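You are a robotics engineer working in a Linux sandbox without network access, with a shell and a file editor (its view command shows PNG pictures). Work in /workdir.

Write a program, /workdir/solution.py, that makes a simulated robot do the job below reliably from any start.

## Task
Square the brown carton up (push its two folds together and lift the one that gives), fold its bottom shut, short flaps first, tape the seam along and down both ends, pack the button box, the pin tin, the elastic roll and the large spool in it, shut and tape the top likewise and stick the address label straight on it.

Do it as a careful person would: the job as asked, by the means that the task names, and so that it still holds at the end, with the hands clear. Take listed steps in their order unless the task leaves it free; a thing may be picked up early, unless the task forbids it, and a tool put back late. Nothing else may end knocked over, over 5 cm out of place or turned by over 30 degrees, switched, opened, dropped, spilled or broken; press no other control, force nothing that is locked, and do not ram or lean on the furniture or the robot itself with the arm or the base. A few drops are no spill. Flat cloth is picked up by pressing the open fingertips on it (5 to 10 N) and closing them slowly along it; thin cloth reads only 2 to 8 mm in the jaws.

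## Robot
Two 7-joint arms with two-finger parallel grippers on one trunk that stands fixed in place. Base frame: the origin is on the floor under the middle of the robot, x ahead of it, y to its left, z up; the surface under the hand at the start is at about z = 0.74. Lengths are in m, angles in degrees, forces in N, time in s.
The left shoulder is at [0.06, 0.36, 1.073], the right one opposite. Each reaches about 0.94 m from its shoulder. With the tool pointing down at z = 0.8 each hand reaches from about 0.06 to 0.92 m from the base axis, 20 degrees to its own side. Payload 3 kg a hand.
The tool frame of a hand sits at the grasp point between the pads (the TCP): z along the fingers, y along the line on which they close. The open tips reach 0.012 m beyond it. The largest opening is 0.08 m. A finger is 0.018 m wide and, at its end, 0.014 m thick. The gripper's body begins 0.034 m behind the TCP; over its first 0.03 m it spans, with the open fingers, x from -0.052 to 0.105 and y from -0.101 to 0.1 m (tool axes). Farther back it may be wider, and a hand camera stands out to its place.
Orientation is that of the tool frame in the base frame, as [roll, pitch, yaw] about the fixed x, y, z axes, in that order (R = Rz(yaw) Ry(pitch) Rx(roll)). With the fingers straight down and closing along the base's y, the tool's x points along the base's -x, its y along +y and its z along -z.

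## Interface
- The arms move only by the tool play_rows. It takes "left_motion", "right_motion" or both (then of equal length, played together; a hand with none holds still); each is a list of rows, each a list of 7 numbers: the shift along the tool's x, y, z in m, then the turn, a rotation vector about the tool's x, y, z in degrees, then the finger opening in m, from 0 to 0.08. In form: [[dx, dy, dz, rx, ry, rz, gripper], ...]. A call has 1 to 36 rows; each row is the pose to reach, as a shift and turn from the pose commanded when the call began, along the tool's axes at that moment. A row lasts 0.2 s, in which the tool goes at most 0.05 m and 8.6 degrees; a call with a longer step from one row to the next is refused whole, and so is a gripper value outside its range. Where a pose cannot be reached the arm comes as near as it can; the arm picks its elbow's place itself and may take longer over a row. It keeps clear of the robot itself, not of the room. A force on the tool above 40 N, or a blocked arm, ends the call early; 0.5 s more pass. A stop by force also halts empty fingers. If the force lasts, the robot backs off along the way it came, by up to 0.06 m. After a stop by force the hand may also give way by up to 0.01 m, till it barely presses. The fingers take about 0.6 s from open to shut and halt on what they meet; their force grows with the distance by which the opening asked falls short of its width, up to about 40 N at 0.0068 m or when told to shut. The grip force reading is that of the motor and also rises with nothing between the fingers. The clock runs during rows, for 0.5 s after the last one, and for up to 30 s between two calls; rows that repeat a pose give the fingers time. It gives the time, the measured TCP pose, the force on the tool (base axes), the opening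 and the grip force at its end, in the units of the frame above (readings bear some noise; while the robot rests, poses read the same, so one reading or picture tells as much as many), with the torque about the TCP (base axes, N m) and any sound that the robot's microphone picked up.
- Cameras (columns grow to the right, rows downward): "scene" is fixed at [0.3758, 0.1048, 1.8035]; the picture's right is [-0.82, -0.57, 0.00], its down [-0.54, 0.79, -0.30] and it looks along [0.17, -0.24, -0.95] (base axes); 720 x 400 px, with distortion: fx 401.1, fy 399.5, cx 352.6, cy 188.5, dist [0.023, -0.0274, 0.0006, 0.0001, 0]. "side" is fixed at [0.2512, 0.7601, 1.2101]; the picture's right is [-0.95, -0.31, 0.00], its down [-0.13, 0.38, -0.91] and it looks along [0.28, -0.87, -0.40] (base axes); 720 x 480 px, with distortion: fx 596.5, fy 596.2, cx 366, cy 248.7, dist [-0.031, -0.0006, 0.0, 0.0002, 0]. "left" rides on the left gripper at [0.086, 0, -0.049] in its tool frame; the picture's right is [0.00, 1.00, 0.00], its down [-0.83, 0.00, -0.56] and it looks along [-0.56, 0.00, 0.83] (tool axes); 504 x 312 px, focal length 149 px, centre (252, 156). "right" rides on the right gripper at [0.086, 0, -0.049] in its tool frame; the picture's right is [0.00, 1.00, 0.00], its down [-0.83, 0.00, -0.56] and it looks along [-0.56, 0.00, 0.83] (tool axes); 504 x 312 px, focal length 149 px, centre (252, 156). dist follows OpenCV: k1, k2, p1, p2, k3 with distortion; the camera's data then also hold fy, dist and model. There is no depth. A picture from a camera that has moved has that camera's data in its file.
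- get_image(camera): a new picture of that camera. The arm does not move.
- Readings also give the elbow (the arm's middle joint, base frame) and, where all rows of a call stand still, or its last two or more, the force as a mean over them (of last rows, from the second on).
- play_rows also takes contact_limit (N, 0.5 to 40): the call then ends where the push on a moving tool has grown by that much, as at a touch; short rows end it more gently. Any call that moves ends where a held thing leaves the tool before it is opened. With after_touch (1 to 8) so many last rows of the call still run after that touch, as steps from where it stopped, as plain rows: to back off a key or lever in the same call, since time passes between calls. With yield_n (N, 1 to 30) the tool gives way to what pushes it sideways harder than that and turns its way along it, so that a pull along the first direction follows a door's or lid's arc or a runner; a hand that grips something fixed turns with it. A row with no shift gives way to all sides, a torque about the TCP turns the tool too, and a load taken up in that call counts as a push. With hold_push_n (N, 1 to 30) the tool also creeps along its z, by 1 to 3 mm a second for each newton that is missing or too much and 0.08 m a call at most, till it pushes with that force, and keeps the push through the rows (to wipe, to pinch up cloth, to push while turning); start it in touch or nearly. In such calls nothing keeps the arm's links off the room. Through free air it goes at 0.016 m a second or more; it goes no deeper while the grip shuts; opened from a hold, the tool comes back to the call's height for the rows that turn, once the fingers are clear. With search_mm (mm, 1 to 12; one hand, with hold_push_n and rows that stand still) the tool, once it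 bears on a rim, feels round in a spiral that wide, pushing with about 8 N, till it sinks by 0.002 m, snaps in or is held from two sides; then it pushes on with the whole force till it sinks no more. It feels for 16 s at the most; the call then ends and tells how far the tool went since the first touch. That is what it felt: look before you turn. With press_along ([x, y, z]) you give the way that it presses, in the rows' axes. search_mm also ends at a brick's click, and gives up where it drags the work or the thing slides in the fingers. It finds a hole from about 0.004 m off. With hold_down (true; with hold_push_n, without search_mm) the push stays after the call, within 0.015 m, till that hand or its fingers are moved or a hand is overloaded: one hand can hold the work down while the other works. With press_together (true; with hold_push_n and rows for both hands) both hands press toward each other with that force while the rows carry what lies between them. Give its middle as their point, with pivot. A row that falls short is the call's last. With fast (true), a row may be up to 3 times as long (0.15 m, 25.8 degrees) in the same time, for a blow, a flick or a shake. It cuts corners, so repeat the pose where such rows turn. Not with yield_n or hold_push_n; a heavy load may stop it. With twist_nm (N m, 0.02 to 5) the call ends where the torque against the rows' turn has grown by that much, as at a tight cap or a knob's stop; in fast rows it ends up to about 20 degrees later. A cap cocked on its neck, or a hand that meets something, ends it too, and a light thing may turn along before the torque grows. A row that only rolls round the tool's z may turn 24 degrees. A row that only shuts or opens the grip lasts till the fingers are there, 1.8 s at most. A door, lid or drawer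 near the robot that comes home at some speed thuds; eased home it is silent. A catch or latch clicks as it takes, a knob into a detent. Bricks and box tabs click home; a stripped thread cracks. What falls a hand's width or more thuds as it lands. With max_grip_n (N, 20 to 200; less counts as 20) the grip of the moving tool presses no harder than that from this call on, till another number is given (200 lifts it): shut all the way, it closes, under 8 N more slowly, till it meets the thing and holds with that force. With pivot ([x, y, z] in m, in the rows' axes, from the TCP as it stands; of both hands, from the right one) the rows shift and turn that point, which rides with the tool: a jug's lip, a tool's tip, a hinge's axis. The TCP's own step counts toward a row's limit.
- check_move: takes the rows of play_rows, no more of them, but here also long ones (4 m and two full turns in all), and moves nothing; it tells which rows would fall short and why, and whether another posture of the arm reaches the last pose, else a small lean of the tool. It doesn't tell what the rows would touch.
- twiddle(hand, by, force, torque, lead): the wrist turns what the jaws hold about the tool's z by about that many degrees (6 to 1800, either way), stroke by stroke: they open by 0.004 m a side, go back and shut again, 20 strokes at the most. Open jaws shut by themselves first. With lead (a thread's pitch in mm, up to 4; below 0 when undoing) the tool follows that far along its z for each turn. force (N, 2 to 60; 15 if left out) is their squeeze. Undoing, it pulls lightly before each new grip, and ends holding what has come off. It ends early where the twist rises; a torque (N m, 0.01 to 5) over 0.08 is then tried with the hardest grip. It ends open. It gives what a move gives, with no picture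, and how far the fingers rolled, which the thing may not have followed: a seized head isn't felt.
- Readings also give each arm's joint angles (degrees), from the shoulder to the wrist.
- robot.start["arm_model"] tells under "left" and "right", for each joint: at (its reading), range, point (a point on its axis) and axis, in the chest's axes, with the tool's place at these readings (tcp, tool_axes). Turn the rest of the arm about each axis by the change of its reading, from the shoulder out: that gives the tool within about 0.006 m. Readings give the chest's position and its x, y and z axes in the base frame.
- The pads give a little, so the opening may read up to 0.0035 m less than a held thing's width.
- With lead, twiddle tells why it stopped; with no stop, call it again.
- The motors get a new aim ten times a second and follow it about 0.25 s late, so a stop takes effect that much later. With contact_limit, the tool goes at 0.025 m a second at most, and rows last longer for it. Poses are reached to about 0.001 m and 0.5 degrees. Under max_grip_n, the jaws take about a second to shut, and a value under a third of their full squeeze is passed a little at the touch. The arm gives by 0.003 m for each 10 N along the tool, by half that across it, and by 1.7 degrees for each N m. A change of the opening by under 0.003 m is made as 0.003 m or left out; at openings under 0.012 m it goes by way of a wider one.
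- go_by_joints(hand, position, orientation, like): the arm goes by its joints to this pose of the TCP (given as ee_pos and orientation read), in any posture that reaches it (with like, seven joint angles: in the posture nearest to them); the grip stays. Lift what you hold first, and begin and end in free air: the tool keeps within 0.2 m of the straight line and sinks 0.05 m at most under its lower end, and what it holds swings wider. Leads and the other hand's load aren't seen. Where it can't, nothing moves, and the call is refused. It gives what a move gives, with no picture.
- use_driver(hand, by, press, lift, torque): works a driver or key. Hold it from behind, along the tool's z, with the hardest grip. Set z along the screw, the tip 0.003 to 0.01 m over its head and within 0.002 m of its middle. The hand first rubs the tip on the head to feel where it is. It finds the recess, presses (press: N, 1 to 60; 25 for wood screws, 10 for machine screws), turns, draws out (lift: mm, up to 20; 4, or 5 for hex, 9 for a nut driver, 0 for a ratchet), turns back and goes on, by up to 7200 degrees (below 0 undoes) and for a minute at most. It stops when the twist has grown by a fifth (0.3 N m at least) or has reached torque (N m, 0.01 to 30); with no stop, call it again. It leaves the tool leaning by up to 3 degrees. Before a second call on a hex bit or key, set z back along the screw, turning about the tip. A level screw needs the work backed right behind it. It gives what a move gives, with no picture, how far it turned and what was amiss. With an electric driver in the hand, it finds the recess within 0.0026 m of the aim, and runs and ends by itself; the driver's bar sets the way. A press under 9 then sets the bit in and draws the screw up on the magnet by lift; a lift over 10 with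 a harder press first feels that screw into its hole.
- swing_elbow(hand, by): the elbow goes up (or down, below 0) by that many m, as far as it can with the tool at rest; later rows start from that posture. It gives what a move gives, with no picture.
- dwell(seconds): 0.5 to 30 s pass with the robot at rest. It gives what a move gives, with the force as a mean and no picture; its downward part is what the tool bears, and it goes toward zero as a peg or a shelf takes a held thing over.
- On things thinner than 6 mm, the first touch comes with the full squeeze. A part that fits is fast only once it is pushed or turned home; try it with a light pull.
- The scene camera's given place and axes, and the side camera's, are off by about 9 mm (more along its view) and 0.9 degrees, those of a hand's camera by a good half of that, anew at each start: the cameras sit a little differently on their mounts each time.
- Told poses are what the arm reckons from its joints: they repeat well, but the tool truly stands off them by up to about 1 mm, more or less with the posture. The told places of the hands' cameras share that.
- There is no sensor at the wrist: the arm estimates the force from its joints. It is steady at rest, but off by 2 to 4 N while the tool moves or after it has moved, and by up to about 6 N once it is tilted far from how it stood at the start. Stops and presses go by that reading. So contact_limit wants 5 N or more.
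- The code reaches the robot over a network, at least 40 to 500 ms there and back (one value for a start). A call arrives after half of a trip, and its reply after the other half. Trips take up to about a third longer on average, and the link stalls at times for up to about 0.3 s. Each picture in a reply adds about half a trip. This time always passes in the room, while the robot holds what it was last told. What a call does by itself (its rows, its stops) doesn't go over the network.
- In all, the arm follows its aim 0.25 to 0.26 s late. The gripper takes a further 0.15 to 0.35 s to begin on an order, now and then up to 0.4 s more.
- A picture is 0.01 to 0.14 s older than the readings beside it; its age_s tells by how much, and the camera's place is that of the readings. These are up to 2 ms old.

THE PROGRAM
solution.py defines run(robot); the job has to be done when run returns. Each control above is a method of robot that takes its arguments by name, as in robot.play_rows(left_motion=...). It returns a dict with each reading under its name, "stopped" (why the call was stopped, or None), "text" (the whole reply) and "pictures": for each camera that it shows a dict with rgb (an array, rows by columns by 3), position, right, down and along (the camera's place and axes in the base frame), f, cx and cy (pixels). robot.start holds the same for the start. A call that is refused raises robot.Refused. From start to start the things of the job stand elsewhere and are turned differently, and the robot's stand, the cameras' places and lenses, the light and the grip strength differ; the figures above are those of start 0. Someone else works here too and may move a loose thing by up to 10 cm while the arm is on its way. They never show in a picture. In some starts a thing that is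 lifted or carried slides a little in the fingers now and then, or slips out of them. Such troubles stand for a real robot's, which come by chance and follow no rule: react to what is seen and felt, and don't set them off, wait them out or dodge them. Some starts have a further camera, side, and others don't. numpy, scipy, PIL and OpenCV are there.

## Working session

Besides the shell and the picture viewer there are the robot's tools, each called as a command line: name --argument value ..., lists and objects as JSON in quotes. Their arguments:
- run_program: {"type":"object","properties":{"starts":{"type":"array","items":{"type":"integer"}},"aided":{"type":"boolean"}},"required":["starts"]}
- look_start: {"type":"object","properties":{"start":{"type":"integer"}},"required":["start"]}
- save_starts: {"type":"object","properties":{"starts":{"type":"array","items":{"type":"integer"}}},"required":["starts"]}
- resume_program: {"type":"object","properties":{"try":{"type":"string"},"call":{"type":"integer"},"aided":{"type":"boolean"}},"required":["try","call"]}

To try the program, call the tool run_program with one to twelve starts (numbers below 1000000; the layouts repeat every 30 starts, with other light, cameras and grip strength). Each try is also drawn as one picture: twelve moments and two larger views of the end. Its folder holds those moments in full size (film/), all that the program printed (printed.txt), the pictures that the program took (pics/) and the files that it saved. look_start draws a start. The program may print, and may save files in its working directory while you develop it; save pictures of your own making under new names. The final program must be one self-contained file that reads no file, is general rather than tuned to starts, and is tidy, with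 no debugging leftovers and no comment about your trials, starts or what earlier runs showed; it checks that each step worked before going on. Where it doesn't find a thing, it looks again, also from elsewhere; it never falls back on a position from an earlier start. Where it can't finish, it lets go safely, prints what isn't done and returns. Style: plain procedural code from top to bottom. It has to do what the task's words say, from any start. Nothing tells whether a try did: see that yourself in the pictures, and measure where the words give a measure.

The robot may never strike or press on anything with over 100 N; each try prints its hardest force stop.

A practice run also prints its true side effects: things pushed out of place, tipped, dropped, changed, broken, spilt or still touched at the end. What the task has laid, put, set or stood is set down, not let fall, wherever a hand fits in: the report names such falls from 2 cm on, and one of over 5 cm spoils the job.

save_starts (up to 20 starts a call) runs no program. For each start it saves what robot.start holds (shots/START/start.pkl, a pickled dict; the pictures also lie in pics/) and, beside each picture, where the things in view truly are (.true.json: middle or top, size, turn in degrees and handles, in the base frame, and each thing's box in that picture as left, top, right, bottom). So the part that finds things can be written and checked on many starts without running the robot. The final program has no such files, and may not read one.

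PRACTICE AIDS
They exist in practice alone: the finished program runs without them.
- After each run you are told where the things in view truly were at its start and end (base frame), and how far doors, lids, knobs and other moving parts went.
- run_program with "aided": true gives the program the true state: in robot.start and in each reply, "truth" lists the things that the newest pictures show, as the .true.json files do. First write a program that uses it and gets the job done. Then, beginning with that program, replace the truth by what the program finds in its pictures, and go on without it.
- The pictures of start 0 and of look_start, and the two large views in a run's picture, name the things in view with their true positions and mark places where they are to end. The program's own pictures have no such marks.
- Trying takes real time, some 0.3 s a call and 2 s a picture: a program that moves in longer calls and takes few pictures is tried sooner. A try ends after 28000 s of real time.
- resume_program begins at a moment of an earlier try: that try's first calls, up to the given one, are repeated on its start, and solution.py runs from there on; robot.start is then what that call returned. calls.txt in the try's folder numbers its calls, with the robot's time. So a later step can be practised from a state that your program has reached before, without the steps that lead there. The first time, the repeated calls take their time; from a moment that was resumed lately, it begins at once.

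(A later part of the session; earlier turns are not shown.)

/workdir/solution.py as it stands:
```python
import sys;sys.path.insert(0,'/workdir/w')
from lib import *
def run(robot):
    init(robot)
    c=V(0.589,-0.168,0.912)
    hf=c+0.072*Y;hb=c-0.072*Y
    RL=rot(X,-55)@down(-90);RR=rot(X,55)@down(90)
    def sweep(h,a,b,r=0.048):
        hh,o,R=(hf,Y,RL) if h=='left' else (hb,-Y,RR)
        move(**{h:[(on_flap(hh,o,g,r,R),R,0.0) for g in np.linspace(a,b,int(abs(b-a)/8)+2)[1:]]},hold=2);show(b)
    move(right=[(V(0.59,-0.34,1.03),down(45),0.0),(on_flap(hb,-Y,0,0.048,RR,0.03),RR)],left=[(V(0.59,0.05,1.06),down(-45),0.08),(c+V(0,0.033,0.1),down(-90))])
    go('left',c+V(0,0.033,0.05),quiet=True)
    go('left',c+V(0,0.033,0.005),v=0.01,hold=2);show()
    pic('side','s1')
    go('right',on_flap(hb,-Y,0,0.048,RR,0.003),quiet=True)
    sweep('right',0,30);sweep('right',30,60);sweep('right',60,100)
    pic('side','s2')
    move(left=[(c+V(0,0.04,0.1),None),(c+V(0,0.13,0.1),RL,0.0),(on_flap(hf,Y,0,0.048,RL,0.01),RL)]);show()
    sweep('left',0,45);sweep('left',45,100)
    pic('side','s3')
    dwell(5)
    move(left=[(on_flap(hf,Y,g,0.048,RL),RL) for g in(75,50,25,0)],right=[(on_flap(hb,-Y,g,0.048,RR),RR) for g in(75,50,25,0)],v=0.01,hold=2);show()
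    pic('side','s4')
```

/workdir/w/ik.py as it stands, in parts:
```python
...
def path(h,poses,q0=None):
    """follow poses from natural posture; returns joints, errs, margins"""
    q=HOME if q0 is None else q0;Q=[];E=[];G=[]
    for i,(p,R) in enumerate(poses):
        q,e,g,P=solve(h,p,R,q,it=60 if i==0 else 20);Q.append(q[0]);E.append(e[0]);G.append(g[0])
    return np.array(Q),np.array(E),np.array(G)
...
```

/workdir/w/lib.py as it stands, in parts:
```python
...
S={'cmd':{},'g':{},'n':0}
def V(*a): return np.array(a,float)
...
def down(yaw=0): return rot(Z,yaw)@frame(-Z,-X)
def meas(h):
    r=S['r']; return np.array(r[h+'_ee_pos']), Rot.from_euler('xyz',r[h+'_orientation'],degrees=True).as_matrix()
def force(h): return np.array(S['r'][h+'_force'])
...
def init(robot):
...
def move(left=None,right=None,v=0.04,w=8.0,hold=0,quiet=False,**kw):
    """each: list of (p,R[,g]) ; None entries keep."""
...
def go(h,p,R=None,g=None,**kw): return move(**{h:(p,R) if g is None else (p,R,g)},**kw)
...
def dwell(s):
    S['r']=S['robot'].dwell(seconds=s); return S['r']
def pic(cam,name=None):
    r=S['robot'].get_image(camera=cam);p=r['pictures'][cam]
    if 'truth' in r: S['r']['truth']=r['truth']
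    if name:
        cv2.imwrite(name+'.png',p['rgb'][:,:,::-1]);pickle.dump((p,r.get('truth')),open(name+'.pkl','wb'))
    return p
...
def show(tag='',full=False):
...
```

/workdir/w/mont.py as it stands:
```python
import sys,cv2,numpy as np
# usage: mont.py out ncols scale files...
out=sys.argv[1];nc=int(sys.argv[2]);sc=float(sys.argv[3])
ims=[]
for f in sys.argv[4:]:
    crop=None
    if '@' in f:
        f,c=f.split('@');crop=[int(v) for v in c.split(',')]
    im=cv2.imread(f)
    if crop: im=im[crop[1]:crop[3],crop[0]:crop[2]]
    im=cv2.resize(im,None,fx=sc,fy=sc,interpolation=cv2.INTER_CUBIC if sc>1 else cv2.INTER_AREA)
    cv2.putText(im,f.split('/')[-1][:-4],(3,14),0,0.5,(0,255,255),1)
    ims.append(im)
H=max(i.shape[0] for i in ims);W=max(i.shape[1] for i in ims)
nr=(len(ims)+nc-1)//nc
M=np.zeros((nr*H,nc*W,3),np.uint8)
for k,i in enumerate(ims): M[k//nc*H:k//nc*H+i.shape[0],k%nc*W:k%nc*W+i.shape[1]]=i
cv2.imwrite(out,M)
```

View /workdir/runs/033_start0/film.png

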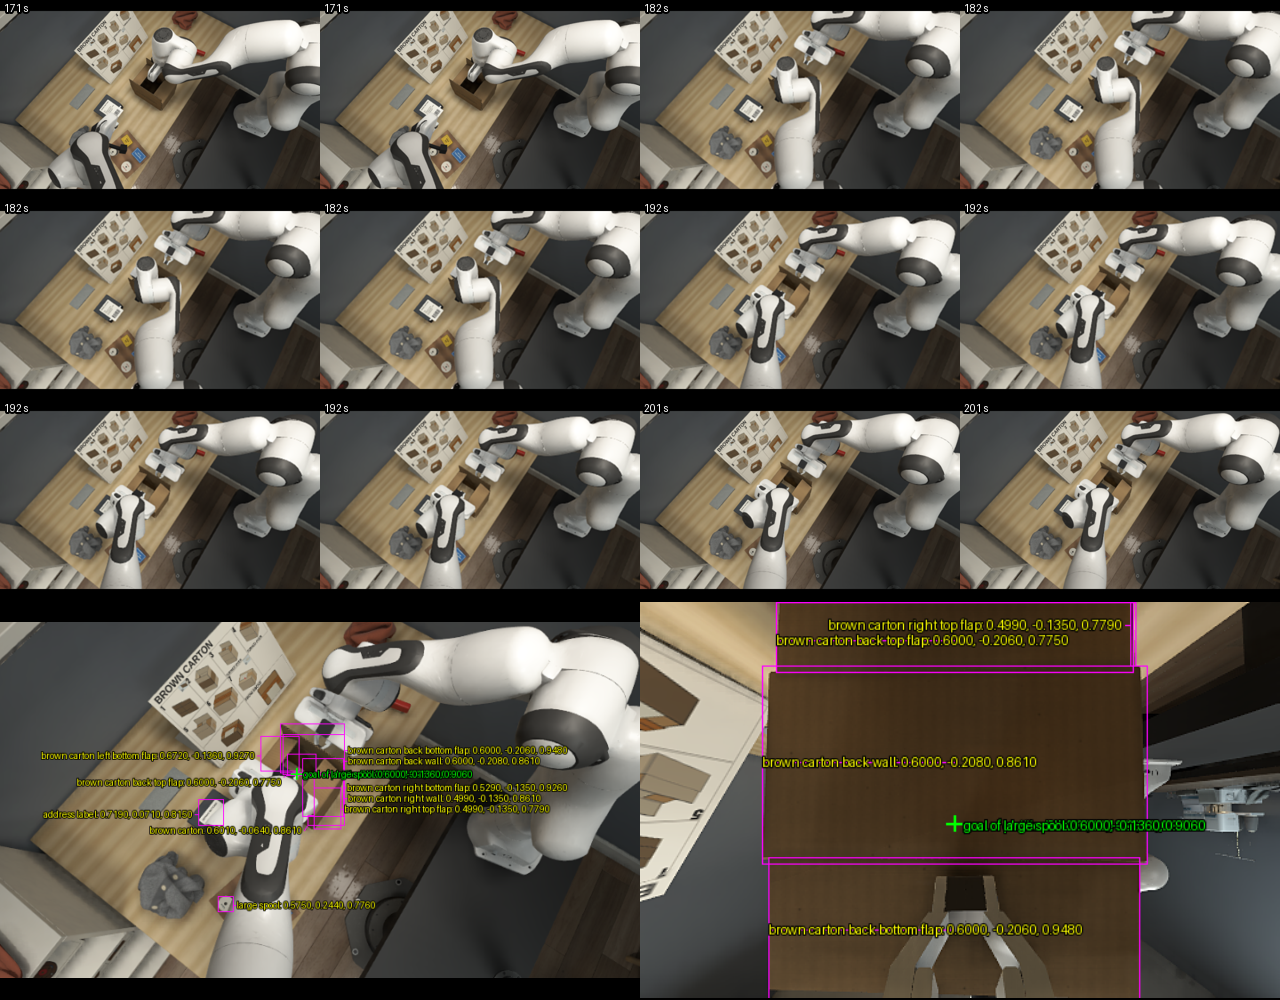

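```bash
cd /workdir; cat runs/008_start0/solution.py; cat runs/009_start0/solution.py; cat runs/007_start0/solution.py; python w/mont.py w/a.png 3 0.85 runs/004_start0/l{0,1,2,3,4}.png runs/004_start0/r0.png runs/005_start0/h{0,1,2}.png
```

```text
import sys;sys.path.insert(0,'/workdir/w')
from lib import *
def look(tag):
    pic('side','s_'+tag);show(tag)
def run(robot):
    init(robot)
    Rr=frame(-Z,Y)
    Rl=rot(X,-22)@frame(-Z,Y)
    print(Rl)
    move(left=(V(0.58,-0.025,0.85),Rl,0.0),right=(V(0.56,-0.41,0.85),Rr,0.0))
    move(left=(V(0.58,-0.03,0.757),Rl,0.0),right=(V(0.56,-0.41,0.7535),Rr,0.0),v=0.02)
    go('left',V(0.58,-0.04,0.757),v=0.004)
    dwell(0.5);print(force('left'),force('right'))
    go('right',V(0.56,-0.385,0.7535),v=0.002,contact_limit=6)
    look('touch')
    p0=S['cmd']['right'][0]
    def arc(a): return p0+V(0,0.14*(1-np.cos(np.radians(a))),0.14*np.sin(np.radians(a)))
    for a in (10,20,35,50,65):
        move(right=[(arc(b),None) for b in np.linspace(a-(10 if a<30 else 15),a,6)[1:]],hold=2);print(S['r']['left_force'],S['r']['right_mean force'])
        look('a%d'%a)
    move(right=[(arc(b),None) for b in np.linspace(65,45,6)[1:]],hold=2);look('b45')
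    move(right=[(arc(b),None) for b in np.linspace(45,25,6)[1:]],hold=2);look('b25')
    dwell(5);look('b25w')
import sys;sys.path.insert(0,'/workdir/w')
from lib import *
def look(tag):
    pic('scene','s_'+tag);show(tag)
def run(robot):
    init(robot)
    rel('right',0.003*Y,v=0.001,hold=2);print(S['r']['left_force'],S['r']['right_mean force'])
    p0=S['cmd']['right'][0]
    def arc(a): return p0+V(0,0.14*(1-np.cos(np.radians(a))),0.14*np.sin(np.radians(a)))
    l=0
    for a in (4,10,20,35,50,65,45,25):
        move(right=[(arc(b),None) for b in np.linspace(l,a,6)[1:]],hold=2);print(S['r']['left_force'],S['r']['right_mean force'])
        look('a%d'%a);l=a
    dwell(5);look('b25w')cat: runs/007_start0/solution.py: No such file or directory
[ WARN:0@0.007] global loadsave.cpp:275 findDecoder imread_('runs/004_start0/l0.png'): can't open/read file: check file path/integrity
Traceback (most recent call last):
  File "/workdir/w/mont.py", line 11, in <module>
    im=cv2.resize(im,None,fx=sc,fy=sc,interpolation=cv2.INTER_CUBIC if sc>1 else cv2.INTER_AREA)
cv2.error: OpenCV(4.12.0) /io/opencv/modules/imgproc/src/resize.cpp:4208: error: (-215:Assertion failed) !ssize.empty() in function 'resize'
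```

View /workdir/w/a.png

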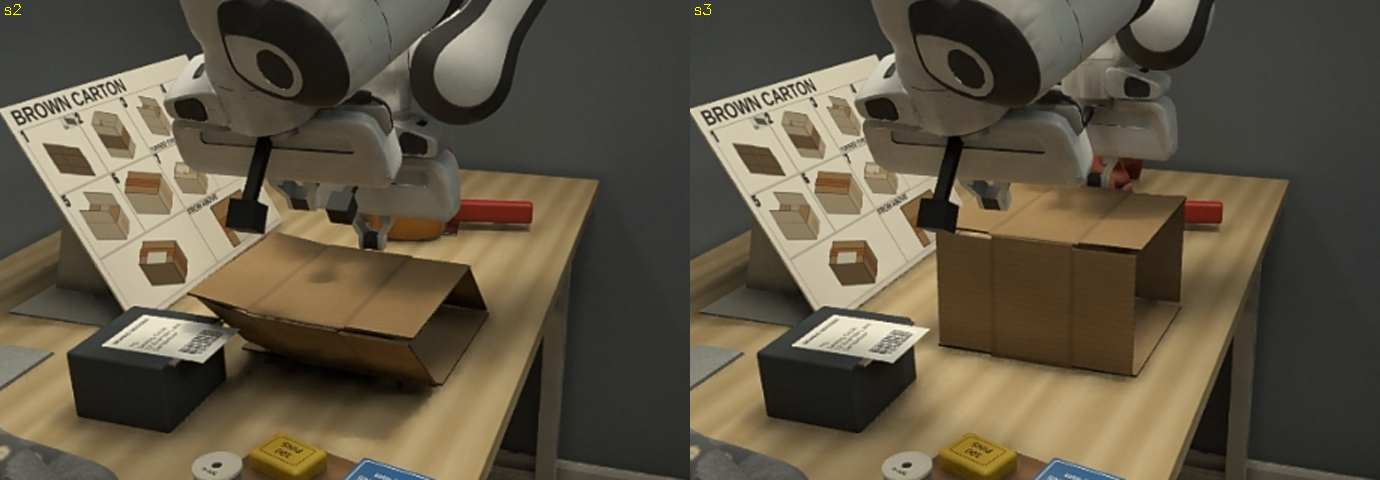

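```bash
cd /workdir; ls runs; cat runs/005_*/solution.py; cat runs/006_*/solution.py; python w/mont.py w/a.png 3 0.85 runs/004_*/l{0,1,2,3,4}.png runs/004_*/r0.png runs/005_*/h{0,1,2}.png
```

```text
003_start6
004_start6
005_start6
006_start6
007_start6
008_start0
009_start0
010_start0
011_start0
012_start0
013_start0
014_start0
015_start0
016_start0
017_start0
018_start0
019_start0
020_start0
021_start0
022_start0
023_start0
024_start0
025_start0
026_start0
027_start0
028_start0
029_start0
030_start0
031_start0
032_start0
033_start0
import sys;sys.path.insert(0,'/workdir/w')
from lib import *
def run(robot):
    init(robot)
    Rl=frame(V(0,-0.83,-0.56),V(0,0.56,-0.83))
    c=V(0.55,-0.15,1.05)
    move(left=(c+V(0,0.17,0.08),Rl,0.08),right=(c,down(0),0.0))
    pic('left','h0');pickle.dump(meas('right'),open('h0_pose.pkl','wb'))
    go('right',c,down(90));pic('left','h1');pickle.dump(meas('right'),open('h1_pose.pkl','wb'))
    go('right',c,down(-90),0.08);pic('left','h2');pickle.dump(meas('right'),open('h2_pose.pkl','wb'))
    a=rot(Z,13)@X
    h=V(0.401,-0.574,0.765)+0.04*a
    go('right',h+0.12*Z,down(13),0.05)
    go('right',h,down(13),0.05,v=0.03)
    grip('right',0.0)
    go('right',h+0.30*Z)
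    pic('right','r0');show()
    head=V(0.196,-0.034,0) # roller from the grasp, gun axes
    c=V(0.55,-0.05,1.05)
    go('left',c+V(0,0.035,0.045),Rl)
    for k,yaw in enumerate((0,45,90)):
        go('right',c-rot(Z,yaw)@head,down(yaw))
        pic('left','l%d'%k); show()
    go('left',c+V(0,0.05,0.10),down(-90))
    go('left',c+V(0,-0.06,0.055),down(-90))
    pic('left','l9');pickle.dump(meas('right'),open('l9_pose.pkl','wb'))
    print(S['r']['text'])
import sys;sys.path.insert(0,'/workdir/w')
from lib import *
def run(robot):
    init(robot)
    Rl=frame(V(0,-0.83,-0.56),V(0,0.56,-0.83))
    a=rot(Z,13)@X
    h=V(0.401,-0.574,0.769)+0.04*a
    go('right',h+0.12*Z,down(13),0.05)
    go('right',h,down(13),0.05,v=0.03)
    grip('right',0.0)
    for dz in (0.005,0.01,0.02,0.04,0.1):
        go('right',h+dz*Z,v=0.01);pic('side');show();print(S['r']['right_ft_torque'])
    go('right',h+0.30*Z)
    pic('right','r0');show()
    head=V(0.196,-0.034,0) # roller from the grasp, gun axes
    c=V(0.55,-0.05,1.05)
    go('left',c+V(0,0.035,0.045),Rl)
    for k,yaw in enumerate((0,45,90)):
        go('right',c-rot(Z,yaw)@head,down(yaw))
        pic('left','l%d'%k); show()
    go('left',c+V(0,0.05,0.10),down(-90))
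    go('left',c+V(0,-0.06,0.055),down(-90))
    pic('left','l9');pickle.dump(meas('right'),open('l9_pose.pkl','wb'));show()
```

View /workdir/w/a.png

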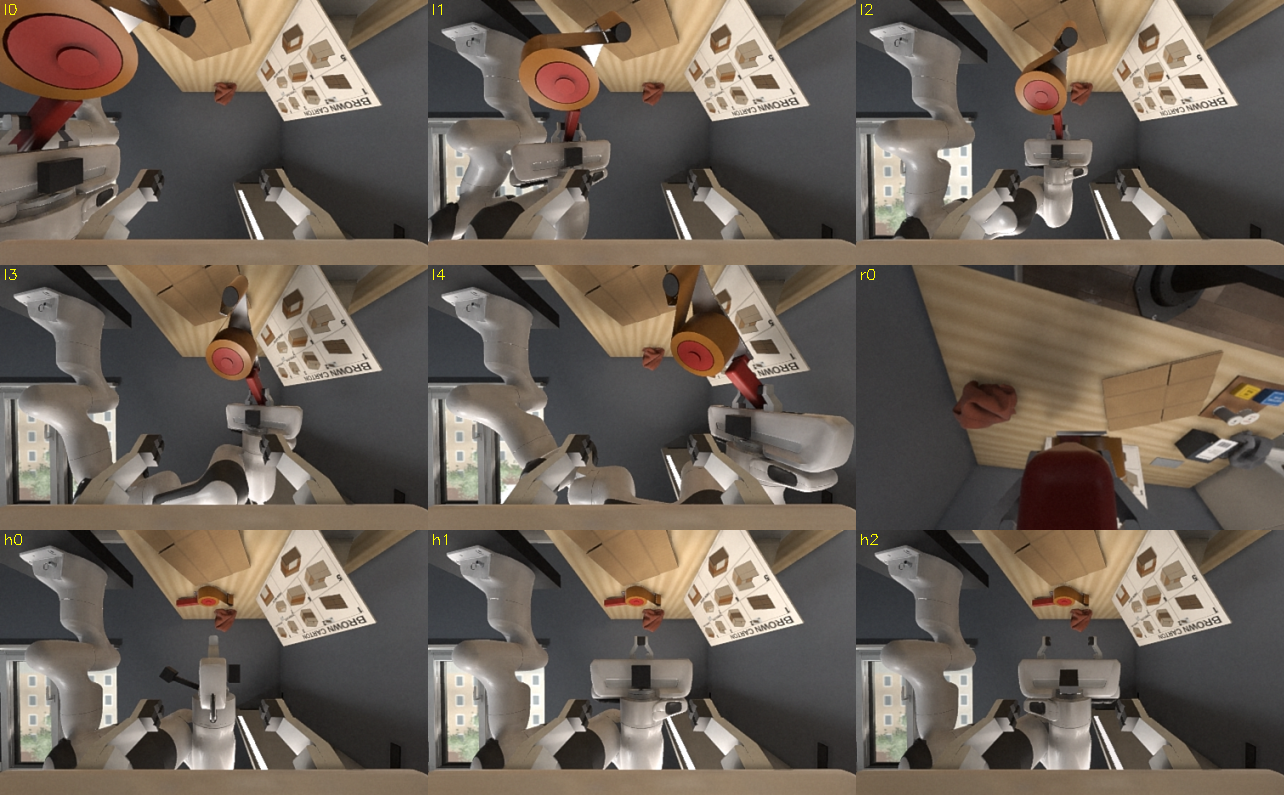

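```bash
cd /workdir; python w/mont.py w/a.png 2 2.4 runs/006_start6/l9.png@120,0,400,200 runs/006_start6/l1.png@90,0,370,200 runs/006_start6/l0.png@60,0,340,200 runs/004_start6/l1.png@60,0,340,200; cat runs/007_start6/solution.py; cat runs/007_start6/printed.txt | cut -c1-200
```

```text
import sys;sys.path.insert(0,'/workdir/w')
from lib import *
def run(robot):
    init(robot)
    t=rot(Z,118)@X
    c=V(0.497,-0.254,0.753+0.011)
    go('left',V(0.55,0.2,1.1),down(-60))
    p,R=gunpose(c-0.12*t+0.15*Z,-Z,t,-10)
    joints('right',p,R)
    go('right',*gunpose(c-0.12*t+0.02*Z,-Z,t,-10));dwell(1);print('F0',force('right'),S['r']['right_ft_torque'])
    go('right',*gunpose(c-0.12*t-0.01*Z,-Z,t,-10),v=0.002,contact_limit=6)
    pic('side');show()
    for k in range(5):
        rel('right',0.03*t,v=0.006,hold=2);print(S['r']['right_mean force'],S['r']['right_ft_torque'])
    pic('side','s1');pic('scene','c1');show()
    p,R=meas('right');c1=p+R@ROLLER
    for th in (10,25,35):
        go('right',*gunpose(c1,-Z,t,th),v=0.015,w=3,hold=2);print(th,S['r']['right_mean force'],S['r']['right_ft_torque'])
    pic('side','s2')
    for k in range(4):
        rel('right',0.01*Z+0.005*t,v=0.004,hold=2);print(S['r']['right_mean force'],S['r']['right_ft_torque'])
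    pic('side','s3');show()
    print(list(truth()))
t=34.3 L p=[0.55   0.2006 1.0992] err=1.0mm/0.6 F=[ 1.3 -1.8 -0.3] w=0.08 j=[  6  -7  11 122   2  64 -44]
t=40.0 R byjoints p=[ 0.5533 -0.3598  1.114 ] j=[  3 -22 -14 155 130  53  20] None
t=41.5 R p=[ 0.5519 -0.3606  0.984 ] err=1.7mm/0.5 F=[ 1.6 -1.5 -3. ] w=0.0218 j=[  2   0 -17 157 136  73   6]
F0 [ 1.3 -1.3 -2.9] [0.08, 0.15, 0.2]
t=46.7 R p=[ 0.5531 -0.3601  0.9601] err=6.2mm/0.5 F=[ 0.7 -1.5 -2.5] w=0.0218 j=[  2   4 -16 156 137  76   4]
   !! stopped in row 14 (right hand): the force on the tool changed by as much as was asked; the commanded pose now lies on the row's line, as far along as the tool got ["stopped in row 14 (right hand
TRUTH  C [0.464, -0.192, 0.745] yaw -62.0 tilt 2 red tape gun {'centre': [0.57, -0.381, 0.91], 'size': [0.307, 0.125, 0.058], 'yaw': -36.0, 'tilt': 95, 'foot_top_z': [0.746, 1.074], 'handles': [[0.548
t=49.0 R p=[ 0.5388 -0.3334  0.9609] err=0.9mm/0.4 F=[ 1.1 -4.3  4.5] w=0.0218 j=[  4   2 -14 160 140  76   1]
[1.05, -4.12, 4.67] [-0.23, 0.0, 0.38]
t=51.0 R p=[ 0.5247 -0.3074  0.962 ] err=1.9mm/0.6 F=[ 1.7 -4.3  6.6] w=0.0218 j=[  6   0 -12 163 145  75  -1]
[1.97, -4.41, 6.73] [-0.15, -0.16, 0.41]
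t=53.1 R p=[ 0.5111 -0.281   0.9627] err=2.6mm/0.8 F=[ 1.7 -4.5  9.8] w=0.0218 j=[  8  -2 -10 165 150  75  -3]
[1.63, -4.4, 9.67] [-0.3, 0.0, 0.43]
t=55.2 R p=[ 0.497  -0.2546  0.9629] err=2.8mm/0.7 F=[ 1.4 -3.7  9. ] w=0.0218 j=[ 11  -4  -7 167 156  74  -4]
[1.3, -3.73, 9.04] [-0.19, 0.07, 0.32]
t=57.2 R p=[ 0.4831 -0.228   0.963 ] err=3.0mm/0.9 F=[ 1.  -3.1 11.4] w=0.0218 j=[ 14  -5  -4 169 162  74  -6]
[1.16, -3.04, 11.54] [-0.15, -0.06, 0.35]
TRUTH  C [0.464, -0.192, 0.742] yaw -62.0 tilt 0 red tape gun {'centre': [0.501, -0.249, 0.913], 'size': [0.307, 0.125, 0.058], 'yaw': -35.0, 'tilt': 95, 'foot_top_z': [0.749, 1.078], 'handles': [[0.4
t=60.2 R p=[ 0.5163 -0.291   0.9511] err=0.9mm/0.4 F=[ 0.9 -0.8  2. ] w=0.0218 j=[  7   1 -11 164 147  78  19]
10 [0.82, -1.17, 2.04] [0.39, 0.28, 0.18]
t=62.3 R p=[ 0.5383 -0.3321  0.9274] err=0.7mm/0.8 F=[ 1.2 -1.3  2.7] w=0.0218 j=[  3   9 -14 159 141  82  35]
25 [1.24, -1.26, 2.37] [0.37, 0.5, 0.27]
t=64.2 R p=[ 0.5507 -0.3556  0.9052] err=0.9mm/0.9 F=[ 0.6 -3.4  3.8] w=0.0218 j=[  0  16 -15 154 138  85  46]
35 [0.79, -4.06, 4.14] [0.63, 0.61, 0.28]
t=66.1 R p=[ 0.5487 -0.3516  0.9142] err=1.1mm/0.5 F=[ 0.8 -3.  -3.5] w=0.0218 j=[  1  14 -14 156 138  84  44]
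[0.81, -2.96, -3.27] [0.0, -0.02, 0.26]
t=67.7 R p=[ 0.5465 -0.3474  0.925 ] err=0.8mm/0.3 F=[ 0.3 -3.5 -3.9] w=0.0218 j=[  1  11 -14 157 139  82  45]
[0.28, -3.38, -3.8] [-0.19, -0.02, 0.36]
t=69.4 R p=[ 0.5443 -0.3428  0.9349] err=0.6mm/0.3 F=[ 0.9 -2.8 -3.6] w=0.0218 j=[  2   9 -14 158 139  81  45]
[1.0, -2.62, -3.75] [-0.11, -0.01, 0.31]
t=71.1 R p=[ 0.5418 -0.3385  0.9446] err=0.8mm/0.3 F=[ 2.  -2.3 -3.8] w=0.0218 j=[  2   6 -14 158 140  79  46]
[1.88, -2.25, -3.65] [-0.23, -0.03, 0.33]
TRUTH  C [0.464, -0.192, 0.742] yaw -62.0 tilt 0 red tape gun {'centre': [0.539, -0.321, 0.89], 'size': [0.307, 0.125, 0.058], 'yaw': 109.0, 'tilt': 95, 'foot_top_z': [0.727, 1.054], 'handles': [[0.55
['brown carton', 'button box', 'brown carton inside', 'pin tin', 'elastic roll', 'large spool', 'address label', 'red tape gun', 'brown carton back wall', 'brown carton back top flap', 'brown carton b
```

View /workdir/w/a.png

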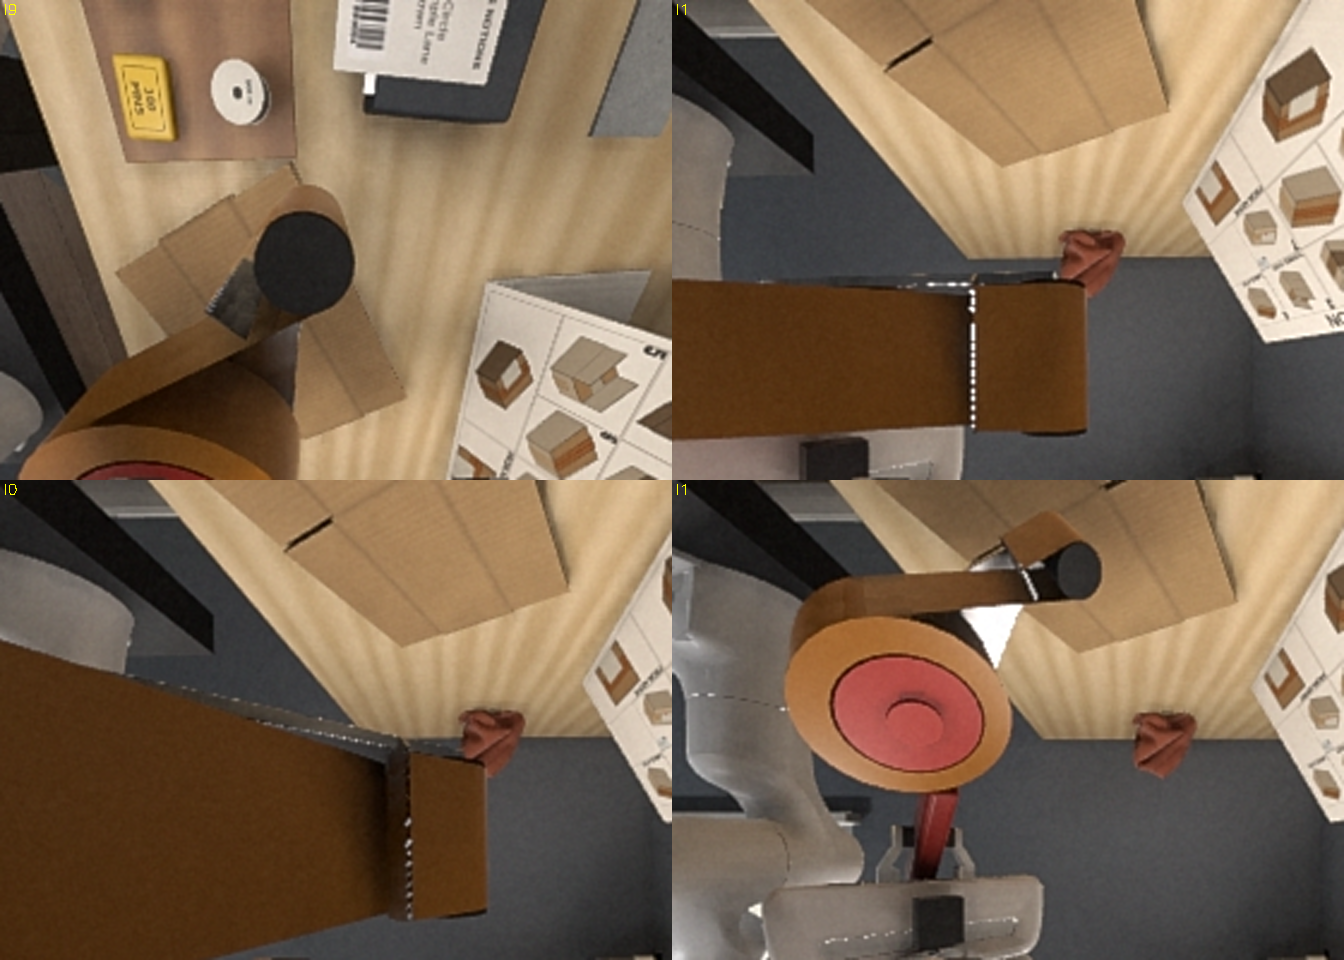

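```bash
cd /workdir; for r in 028 029 030 031; do echo == $r; grep -v "^   !!" runs/${r}_start0/printed.txt | sed -e 's/ j=\[.*//' -e 's/err=[^ ]* //' | cut -c1-150 | tail -42; done
```

```text
== 028
restored state of t= 116.8 now 116.8
brown carton right bottom flap [0.586, -0.268, 0.944] [0.586, -0.268, 0.908] [-0.99, 0.11, 0.0]
brown carton left bottom flap [0.592, -0.064, 0.944] [0.592, -0.064, 0.908] [0.99, -0.11, 0.0]
brown carton back bottom flap [0.66, -0.173, 0.948] [0.66, -0.173, 0.912] [-0.03, -1.0, 0.0]
brown carton front bottom flap [0.518, -0.158, 0.948] [0.518, -0.158, 0.912] [0.03, 1.0, 0.0]
brown carton right top flap [0.586, -0.268, 0.779] [0.586, -0.268, 0.815] [0.99, -0.11, 0.0]
brown carton left top flap [0.592, -0.066, 0.779] [0.592, -0.064, 0.815] [-0.99, 0.11, 0.0]
t=121.4 L p=[ 0.5942 -0.0121  1.0118] F=[ 0.1 -0.3  1.8] w=0.0
t=121.4 R p=[ 0.5837 -0.3188  1.0121] F=[0.6 1.  3.7] w=0.0
t=122.5 L p=[ 0.5927 -0.0332  0.9622] F=[ 0.5 -0.8  3. ] w=0.0
t=122.5 R p=[ 0.5842 -0.2991  0.9626] F=[ 1.7 -0.2  4.3] w=0.0
TRUTH  C [0.518, -0.158, 0.861] yaw -91.0 tilt 90 Bb=0 Bf=1 Bl=1 Br=-0 Tl=2 Tr=-0 Wb=95 Wl=85 Wr=85
t=124.7 L p=[ 0.5918 -0.083   0.952 ] F=[-0.3  5.8  2.8] w=0.0
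t=124.7 R p=[ 0.5859 -0.2501  0.951 ] F=[ 0.2 -4.6  2.9] w=0.0
TRUTH 45 C [0.517, -0.165, 0.861] yaw -92.0 tilt 90 Bb=0 Bf=1 Bl=40 Br=41 Tl=2 Tr=-0 Wb=90 Wl=90 Wr=90
t=126.9 L p=[ 0.5916 -0.0984  0.9324] F=[-0.1  4.5  7.4] w=0.0
t=126.9 R p=[ 0.5868 -0.2347  0.9317] F=[ 0.4 -2.3  6. ] w=0.0
TRUTH 90 C [0.518, -0.165, 0.861] yaw -92.0 tilt 90 Bb=0 Bf=1 Bl=82 Br=83 Tl=2 Tr=-0 Wb=89 Wl=91 Wr=91
t=130.8 L p=[ 0.5925 -0.0434  0.9623] F=[-0.9  0.7  1.6] w=0.0
t=130.8 R p=[ 0.5849 -0.2892  0.9626] F=[1.  1.3 1.2] w=0.0
TRUTH 0 C [0.517, -0.165, 0.861] yaw -91.0 tilt 90 Bb=0 Bf=1 Bl=42 Br=42 Tl=2 Tr=-0 Wb=90 Wl=90 Wr=90
t=134.6 L p=[ 0.5908 -0.102   0.923 ] F=[1.2 3.3 7.8] w=0.0
t=134.6 R p=[ 0.5867 -0.2322  0.9216] F=[ 1.1 -2.2  6.5] w=0.0
TRUTH 105 C [0.518, -0.165, 0.861] yaw -91.0 tilt 90 Bb=0 Bf=1 Bl=97 Br=99 Tl=2 Tr=-0 Wb=90 Wl=90 Wr=90
t=138.4 L p=[ 0.5924 -0.0437  0.9625] F=[-1.1 -1.7  2.4] w=0.0
t=138.4 R p=[ 0.5842 -0.2893  0.9623] F=[0.9 0.3 2.3] w=0.0
TRUTH 0 C [0.517, -0.165, 0.861] yaw -91.0 tilt 90 Bb=0 Bf=1 Bl=49 Br=51 Tl=2 Tr=-0 Wb=90 Wl=90 Wr=90
t=139.4 L p=[ 0.5933 -0.0234  0.9619] F=[-0.6 -0.7  2.7] w=0.0
t=139.4 R p=[ 0.5841 -0.3092  0.962 ] F=[2.  0.5 0.6] w=0.0
TRUTH  C [0.517, -0.165, 0.861] yaw -91.0 tilt 90 Bb=0 Bf=1 Bl=49 Br=51 Tl=2 Tr=-0 Wb=90 Wl=90 Wr=90
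== 029
restored state of t= 134.6 now 134.6
TRUTH  C [0.517, -0.165, 0.861] yaw -91.0 tilt 90 Bb=0 Bf=1 Bl=97 Br=100 Tl=2 Tr=-0 Wb=90 Wl=90 Wr=90
t=158.4 L p=[ 0.591  -0.0644  0.9615] F=[-1.3  0.4  0.6] w=0.0
t=158.4 R p=[ 0.5851 -0.2689  0.961 ] F=[0.5 2.1 1.8] w=0.0
TRUTH 20 C [0.516, -0.165, 0.861] yaw -91.0 tilt 90 Bb=0 Bf=1 Bl=57 Br=59 Tl=2 Tr=-0 Wb=90 Wl=90 Wr=90
t=159.7 L p=[ 0.5934 -0.0128  1.06  ] F=[0.3 0.2 1.6] w=0.0
t=159.7 R p=[ 0.5839 -0.3196  1.0609] F=[0.5 1.5 1.4] w=0.0
Traceback (most recent call last):
  File "solution.py", line 18, in run
    joints('right',q['right'][0]+0.06*Z,RR);joints('left',q['left'][0]+0.06*Z,RL)
    ~~~~~~^^^^^^^^^^^^^^^^^^^^^^^^^^^^^^^^^
  File "/workdir/w/lib.py", line 81, in joints
    r=S['r']=S['robot'].go_by_joints(hand=h,position=[float(x) for x in p],orientation=[float(x) for x in Rot.from_matrix(R).as_euler('xyz',degrees=Tr
             ~~~~~~~~~~~~~~~~~~~~~~~^^^^^^^^^^^^^^^^^^^^^^^^^^^^^^^^^^^^^^^^^^^^^^^^^^^^^^^^^^^^^^^^^^^^^^^^^^^^^^^^^^^^^^^^^^^^^^^^^^^^^^^^^^^^^^^^^^
Refused: it found no way there; nothing moved
== 030
restored state of t= 159.7 now 159.7
t=165.7 R p=[ 0.6551 -0.3014  1.0598] F=[ 0.   0.4 -0.2] w=0.0
t=167.8 R p=[ 0.6949 -0.1697  1.0373] F=[-1.1 -0.3 -1.9] w=0.0
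t=170.2 L p=[ 0.4882 -0.1524  1.0419] F=[-1.3  0.6  2. ] w=0.0
t=171.0 L p=[ 0.4867 -0.1535  1.0365] F=[-1.4  1.   2.1] w=0.0
t=171.0 R p=[ 0.6945 -0.1698  1.0083] F=[-0.2 -2.8 -0.8] w=0.0
t=171.9 L p=[ 0.4927 -0.1567  1.0218] F=[-1.3  0.4  0.6] w=0.0
t=171.9 R p=[ 0.6816 -0.1689  0.9928] F=[0.7 0.  1.4] w=0.0
TRUTH 15 C [0.516, -0.165, 0.861] yaw -91.0 tilt 90 Bb=0 Bf=1 Bl=57 Br=59 Tb=0 Tf=2 Wb=90 Wl=90 Wr=90
t=173.5 L p=[ 0.5322 -0.1643  0.9723] F=[-2.1  0.2  2. ] w=0.0
t=173.5 R p=[ 0.6447 -0.1678  0.9726] F=[ 1.  -0.6 -0.1] w=0.0
TRUTH 30 C [0.496, -0.168, 0.861] yaw -90.0 tilt 84 Bb=1 Bf=1 Bl=57 Br=59 Tb=-0 Tf=2 Wb=91 Wl=89 Wr=89
t=174.9 L p=[ 0.5464 -0.1651  0.9632] F=[-3.   0.4  1.2] w=0.0
t=174.9 R p=[ 0.6309 -0.1673  0.9639] F=[ 0.9 -2.6  1.4] w=0.0
TRUTH 45 C [0.487, -0.168, 0.859] yaw -90.0 tilt 80 Bb=1 Bf=1 Bl=57 Br=59 Tb=-0 Tf=2 Wb=91 Wl=89 Wr=89
t=176.6 L p=[ 0.5549 -0.166   0.9543] F=[-6.7  2.5  6.9] w=0.0
t=176.6 R p=[ 0.6213 -0.1672  0.9523] F=[ 4.3 -2.8  2.3] w=0.0
TRUTH 60 C [0.479, -0.168, 0.858] yaw -90.0 tilt 77 Bb=1 Bf=5 Bl=58 Br=59 Tb=-0 Tf=4 Wb=90 Wl=90 Wr=90
t=178.0 L p=[ 0.5561 -0.1678  0.9489] F=[-14.2   5.   17.3] w=0.0
t=178.0 R p=[ 0.6191 -0.1674  0.9433] F=[12.9 -1.4  3.8] w=0.0
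TRUTH 75 C [0.473, -0.168, 0.855] yaw -90.0 tilt 80 Bb=4 Bf=5 Bl=58 Br=59 Tb=-0 Tf=14 Wb=90 Wl=90 Wr=90
t=179.4 L p=[ 0.5557 -0.1709  0.9427] F=[-17.4   5.3  27.1] w=0.0
t=179.4 R p=[ 0.6198 -0.1679  0.9358] F=[20.3 -1.  10.3] w=0.0
TRUTH 90 C [0.473, -0.169, 0.855] yaw -90.0 tilt 80 Bb=2 Bf=5 Bl=58 Br=59 Tb=-0 Tf=15 Wb=90 Wl=90 Wr=90
== 031
restored state of t= 159.7 now 159.7
t=165.3 R p=[ 0.6596 -0.1685  0.9684] F=[-0.7 -1.4  0.3] w=0.0401
t=167.2 R p=[ 0.6587 -0.1677  0.9682] F=[-0.7 -0.9  0. ] w=0.0031
t=171.4 R p=[ 0.5882 -0.2402  0.9681] F=[-0.1 -1.5  0.5] w=0.0031
TRUTH  C [0.591, -0.096, 0.861] yaw 180.0 tilt 90 Bb=-0 Bf=1 Bl=57 Br=59 Tb=0 Tr=-0 Wb=92 Wl=88 Wr=88
TRUTH  C [0.591, -0.096, 0.861] yaw 180.0 tilt 90 Bb=-0 Bf=1 Bl=57 Br=59 Tb=0 Tr=-0 Wb=92 Wl=88 Wr=88
brown carton back bottom flap [0.587, -0.24, 0.948] [0.587, -0.24, 0.912] [-1.0, 0.0, 0.0]
brown carton right bottom flap [0.518, -0.169, 0.926] [0.487, -0.168, 0.908] [0.03, 1.0, 0.0]
brown carton left bottom flap [0.661, -0.167, 0.927] [0.691, -0.168, 0.908] [-0.03, -1.0, 0.0]
brown carton front bottom flap [0.591, -0.097, 0.948] [0.591, -0.096, 0.912] [1.0, 0.0, 0.0]
t=178.6 L p=[ 0.5909 -0.0833  0.9714] F=[-0.3 17.8  1.7] w=0.0
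t=178.6 R p=[ 0.5882 -0.2514  0.9713] F=[  0.4 -15.7   3.3] w=0.0
TRUTH 15 C [0.595, -0.096, 0.862] yaw 178.0 tilt 90 Bb=5 Bf=5 Bl=58 Br=59 Tb=0 Tf=1 Wb=90 Wl=90 Wr=90
t=179.8 L p=[ 0.5978 -0.0824  0.9705] F=[-0.3 12.5  1.9] w=0.0075
t=179.8 R p=[ 0.5912 -0.2546  0.9712] F=[ -0.1 -10.3   1.1] w=0.0
TRUTH 30 C [0.602, -0.096, 0.865] yaw 176.0 tilt 91 Bb=5 Bf=5 Bl=58 Br=59 Tb=-0 Tf=1 Wb=90 Wl=90 Wr=90
t=181.1 L p=[ 0.6013 -0.0855  0.9695] F=[-0.6  9.5  3.9] w=0.0
t=181.1 R p=[ 0.5925 -0.2554  0.9711] F=[  1.  -10.4   2.6] w=0.0
TRUTH 45 C [0.602, -0.099, 0.862] yaw 177.0 tilt 90 Bb=5 Bf=5 Bl=58 Br=59 Tb=1 Tf=-1 Wb=90 Wl=90 Wr=90
t=182.1 L p=[ 0.6072 -0.0786  0.9673] F=[ 0.4 12.9  2.9] w=0.0
t=182.1 R p=[ 0.5943 -0.2518  0.9708] F=[ 1.8 -6.3  2.2] w=0.0092
TRUTH 60 C [0.607, -0.095, 0.861] yaw 175.0 tilt 88 Bb=5 Bf=5 Bl=58 Br=59 Tb=-1 Tf=-0 Wb=90 Wl=90 Wr=90
```

```bash
cd /workdir; cat > solution.py <<'E'
import sys;sys.path.insert(0,'/workdir/w')
from lib import *
def run(robot):
    init(robot)
    c=V(0.589,-0.168,0.912)
    move(right=[(V(0.59,-0.34,1.06),down(45),0.0),(V(0.59,-0.40,1.06),down(0))],left=[(V(0.59,0.05,1.06),down(-45),0.08),(c+V(0,0.04,0.1),down(-90))])
    go('left',c+V(0,0.04,0.05),quiet=True)
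    for dz in (0.005,-0.005,-0.015,-0.022,-0.029,-0.036):
        go('left',c+V(0,0.04,dz),v=0.005,hold=2);show()
        if force('left')[2]>20: break
    pic('side','s1')
    z=S['cmd']['left'][0].copy()
    go('left',c+V(0,0.04,0.06),v=0.02,hold=2);show('quick')
    go('left',z,v=0.01);dwell(10)
    go('left',c+V(0,0.04,0.06),v=0.02,hold=2);show('10s')
    dwell(10);show('later')
    go('left',z,v=0.01);dwell(30)
    go('left',c+V(0,0.04,0.06),v=0.02,hold=2);show('30s')
    dwell(10);show('later')
E
```

```text
(no output)
```

resume_program --try "031_start0" --call 88 --aided true

```text
start 0: the program ran to its end; ended at 262 s after 18 calls; force stops 0; side effects: none; picture: runs/034_start0/film.png
truly, at the start (base frame, m): brown carton middle [0.58, -0.15, 0.742], turned -90.0 degrees; button box middle [0.453, 0.183, 0.76], turned -11.0 degrees; brown carton inside top [0.535, -0.15, 0.813], turned -90.0 degrees; pin tin middle [0.554, 0.158, 0.758], turned -19.0 degrees; elastic roll middle [0.474, 0.268, 0.76], turned -14.0 degrees; large spool middle [0.575, 0.244, 0.776], turned -14.0 degrees; address label middle [0.719, 0.07, 0.815], turned -90.0 degrees; notions board middle [0.514, 0.213, 0.744], turned -14.0 degrees; grey cardigan middle [0.745, 0.309, 0.768], its own corners (two of the hem, then the upper outer ends) [[0.753, 0.383, 0.743], [0.815, 0.23, 0.743], [0.744, 0.255, 0.745], [0.688, 0.311, 0.742]], the middle of its top edge [0.802, 0.337, 0.742], 16% lying open; brown carton back top flap middle [0.666, -0.29, 0.751], turned to 0.0 degrees (shut 90.0, open 0.0); brown carton back wall middle [0.58, -0.29, 0.751], turned to 178.0 degrees (shut 90.0, open 0.0); brown carton back bottom flap middle [0.494,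 -0.29, 0.751], turned to 0.0 degrees (shut 90.0, open 0.0); label feeder middle [0.745, 0.07, 0.777], turned -90.0 degrees; brown carton front top flap middle [0.666, -0.15, 0.742], turned to 0.0 degrees (shut 90.0, open 0.0); brown carton left top flap middle [0.662, -0.12, 0.748], turned to 0.0 degrees (shut 90.0, open 0.0); brown carton left wall middle [0.58, -0.12, 0.748], turned to 2.0 degrees (shut 90.0, open 0.0)
truly, at the end (base frame, m): brown carton middle [0.598, -0.096, 0.861], turned 179.0 degrees; button box middle [0.453, 0.183, 0.76], turned -11.0 degrees; pin tin middle [0.554, 0.158, 0.758], turned -19.0 degrees; elastic roll middle [0.474, 0.268, 0.76], turned -14.0 degrees; large spool middle [0.575, 0.244, 0.776], turned -14.0 degrees; address label middle [0.719, 0.071, 0.815], turned -90.0 degrees; brown carton front bottom flap middle [0.598, -0.097, 0.948], turned to 0.8 degrees (shut 90.0, open 0.0); brown carton right bottom flap middle [0.526, -0.168, 0.919], turned to 73.0 degrees (shut 90.0, open 0.0); brown carton left bottom flap middle [0.662, -0.168, 0.921], turned to 69.4 degrees (shut 90.0, open 0.0); brown carton back bottom flap middle [0.59, -0.24, 0.948], turned to -0.1 degrees (shut 90.0, open 0.0); brown carton right wall middle [0.492, -0.166, 0.861], turned to 87.3 degrees (shut 90.0, open 0.0); brown carton back wall middle [0.59, -0.24, 0.861], turned to 92.7 degrees (shut 90.0, open 0.0); brown carton left wall middle [0.696, -0.17, 0.861], turned to 87.3 degrees (shut 90.0, open 0.0); brown carton front top flap middle [0.598, -0.096, 0.775], turned to -0.2 degrees (shut 90.0, open 0.0); brown carton right top flap middle [0.492, -0.166, 0.779], turned to -0.0 degrees (shut 90.0, open 0.0); brown carton back top flap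 middle [0.59, -0.239, 0.775], turned to 1.2 degrees (shut 90.0, open 0.0)
truly, parts that move: brown carton back top flap turns from 90 (shut) to 0 (open) degrees: 0 at the start, 0 to 1.2 on the way, 1.2 at the end; brown carton back wall turns from 90 (shut) to 0 (open) degrees: 178 at the start, 91.5 to 178 on the way, 92.7 at the end; brown carton back bottom flap turns from 90 (shut) to 0 (open) degrees: 0 at the start, -0.1 to 0 on the way, -0.1 at the end; brown carton front top flap turns from 90 (shut) to 0 (open) degrees: 0 at the start, -1.1 to 1.1 on the way, -0.2 at the end; brown carton left top flap turns from 90 (shut) to 0 (open) degrees: 0 at the start, 0 to 2.5 on the way, 2.5 at the end; brown carton left wall turns from 90 (shut) to 0 (open) degrees: 2 at the start, 2 to 88.5 on the way, 87.3 at the end; brown carton right bottom flap turns from 90 (shut) to 0 (open) degrees: 59.2 at the start, 59.2 to 126.2 on the way, 73 at the end; brown carton left bottom flap turns from 90 (shut) to 0 (open) degrees: 57.3 at the start, 57.3 to 118 on the way, 69.4 at the end
8 -42]
t=178.1 R p=[ 0.5889 -0.4007  1.0598] err=1.3mm/0.2 F=[-0.5 -1.1  1.6] w=0.0 j=[ 14  -2 -18 123  -1  59  -4]
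t=182.0 L p=[ 0.5884 -0.1283  0.9211] err=4.2mm/1.4 F=[-1.9  0.9  7.4] w=0.0792 j=[ 28  41  19  84 -13  58 -41]
TRUTH  C [0.599, -0.097, 0.861] yaw 179.0 tilt 90 Bb=-0 Bf=1 Bl=91 Br=91 Tf=1 Tr=-0 Wb=93 Wl=87 Wr=87
t=183.5 L p=[ 0.5884 -0.1291  0.9123] err=5.4mm/1.5 F=[-0.7  2.   9.7] w=0.0799 j=[ 28  41  19  84 -13  57 -41]
TRUTH  C [0.599, -0.098, 0.861] yaw 179.0 tilt 90 Bb=-0 Bf=1 Bl=100 Br=103 Tf=0 Tr=-0 Wb=93 Wl=87 Wr=87
t=184.9 L p=[ 0.588  -0.1291  0.9028] err=6.0mm/1.6 F=[0.4 0.3 8.7] w=0.0799 j=[ 28  42  19  84 -13  56 -40]
TRUTH  C [0.599, -0.098, 0.861] yaw 179.0 tilt 90 Bb=-0 Bf=1 Bl=109 Br=116 Tf=0 Tr=-0 Wb=93 Wl=87 Wr=87
t=186.3 L p=[ 0.5884 -0.1292  0.8969] err=7.0mm/1.4 F=[1.2 0.1 9.9] w=0.0799 j=[ 28  43  19  84 -14  55 -40]
TRUTH  C [0.599, -0.098, 0.861] yaw 179.0 tilt 90 Bb=-0 Bf=0 Bl=115 Br=123 Tf=0 Tr=-0 Wb=93 Wl=87 Wr=87
t=187.7 L p=[ 0.5892 -0.1299  0.8941] err=11.3mm/1.1 F=[ 0.1  1.  18.4] w=0.0799 j=[ 28  43  18  84 -14  55 -40]
TRUTH  C [0.599, -0.098, 0.861] yaw 179.0 tilt 90 Bb=-0 Bf=0 Bl=117 Br=125 Tf=0 Tr=-0 Wb=93 Wl=87 Wr=87
t=189.2 L p=[ 0.5897 -0.1311  0.8926] err=16.9mm/0.8 F=[-1.6  1.9 26.6] w=0.0796 j=[ 29  43  18  83 -14  55 -40]
TRUTH  C [0.599, -0.099, 0.861] yaw 179.0 tilt 90 Bb=-0 Bf=0 Bl=118 Br=126 Tf=-1 Tr=-0 Wb=93 Wl=87 Wr=87
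t=191.2 L p=[ 0.5879 -0.1256  0.9573] err=14.9mm/0.9 F=[-0.2  0.8  0.3] w=0.0796 j=[ 27  38  20  83 -12  61 -41]
TRUTH quick C [0.597, -0.096, 0.861] yaw 179.0 tilt 90 Bb=-0 Bf=1 Bl=77 Br=73 Tf=0 Tr=-0 Wb=93 Wl=87 Wr=87
t=193.2 L p=[ 0.5903 -0.1313  0.8962] err=3.7mm/0.1 F=[-0.6 -0.5  8.8] w=0.0799 j=[ 28  43  19  83 -14  56 -40]
t=205.7 L p=[ 0.5886 -0.1284  0.9719] err=0.6mm/0.1 F=[ 0.7 -0.3  1.4] w=0.0796 j=[ 27  37  20  82 -12  63 -41]
TRUTH 10s C [0.596, -0.096, 0.861] yaw 179.0 tilt 90 Bb=-0 Bf=1 Bl=69 Br=73 Tf=-0 Tr=-0 Wb=93 Wl=87 Wr=87
TRUTH later C [0.596, -0.096, 0.861] yaw 179.0 tilt 90 Bb=-0 Bf=1 Bl=69 Br=73 Tf=-0 Tr=-0 Wb=93 Wl=87 Wr=87
t=218.5 L p=[ 0.5908 -0.131   0.8963] err=3.9mm/0.1 F=[0.9 1.3 9.1] w=0.0796 j=[ 28  43  19  83 -14  56 -40]
t=250.9 L p=[ 0.5894 -0.1285  0.972 ] err=0.6mm/0.1 F=[ 0.5 -0.5  1. ] w=0.0796 j=[ 27  38  20  81 -12  63 -41]
TRUTH 30s C [0.598, -0.096, 0.861] yaw 179.0 tilt 90 Bb=-0 Bf=1 Bl=69 Br=73 Tf=-0 Tr=-0 Wb=93 Wl=87 Wr=87
TRUTH later C [0.598, -0.096, 0.861] yaw 179.0 tilt 90 Bb=-0 Bf=1 Bl=69 Br=73 Tf=-0 Tr=-0 Wb=93 Wl=87 Wr=87
```

```bash
cd /workdir; cat > solution.py <<'E'
import sys;sys.path.insert(0,'/workdir/w')
from lib import *
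def run(robot):
    init(robot)
    c=V(0.589,-0.166,0.908)
    print(meas('left'),meas('right'))
    move(left=(c+V(0,0.2,0.14),None,0.0),right=(c+V(0,-0.2,0.14),None,0.0))
    RL=down(-90);RR=down(90)
    move(left=(c+V(0,0.085,0.13),RL,0.0),right=(c+V(0,-0.085,0.13),RR,0.0))
    move(left=(c+V(0,0.085,0.052),RL,0.0),right=(c+V(0,-0.085,0.052),RR,0.0));show()
    for d in (0.095,0.105,0.115,0.13,0.145):
        move(left=(c+V(0,d,0.052),RL,0.0),right=(c+V(0,-d,0.052),RR,0.0),v=0.005,hold=2);show()
        if abs(force('left')[1])>20: break
    pic('side','s1')
    move(left=(c+V(0,0.085,0.052),RL,0.0),right=(c+V(0,-0.085,0.052),RR,0.0),v=0.01);show()
E
```

```text
(no output)
```

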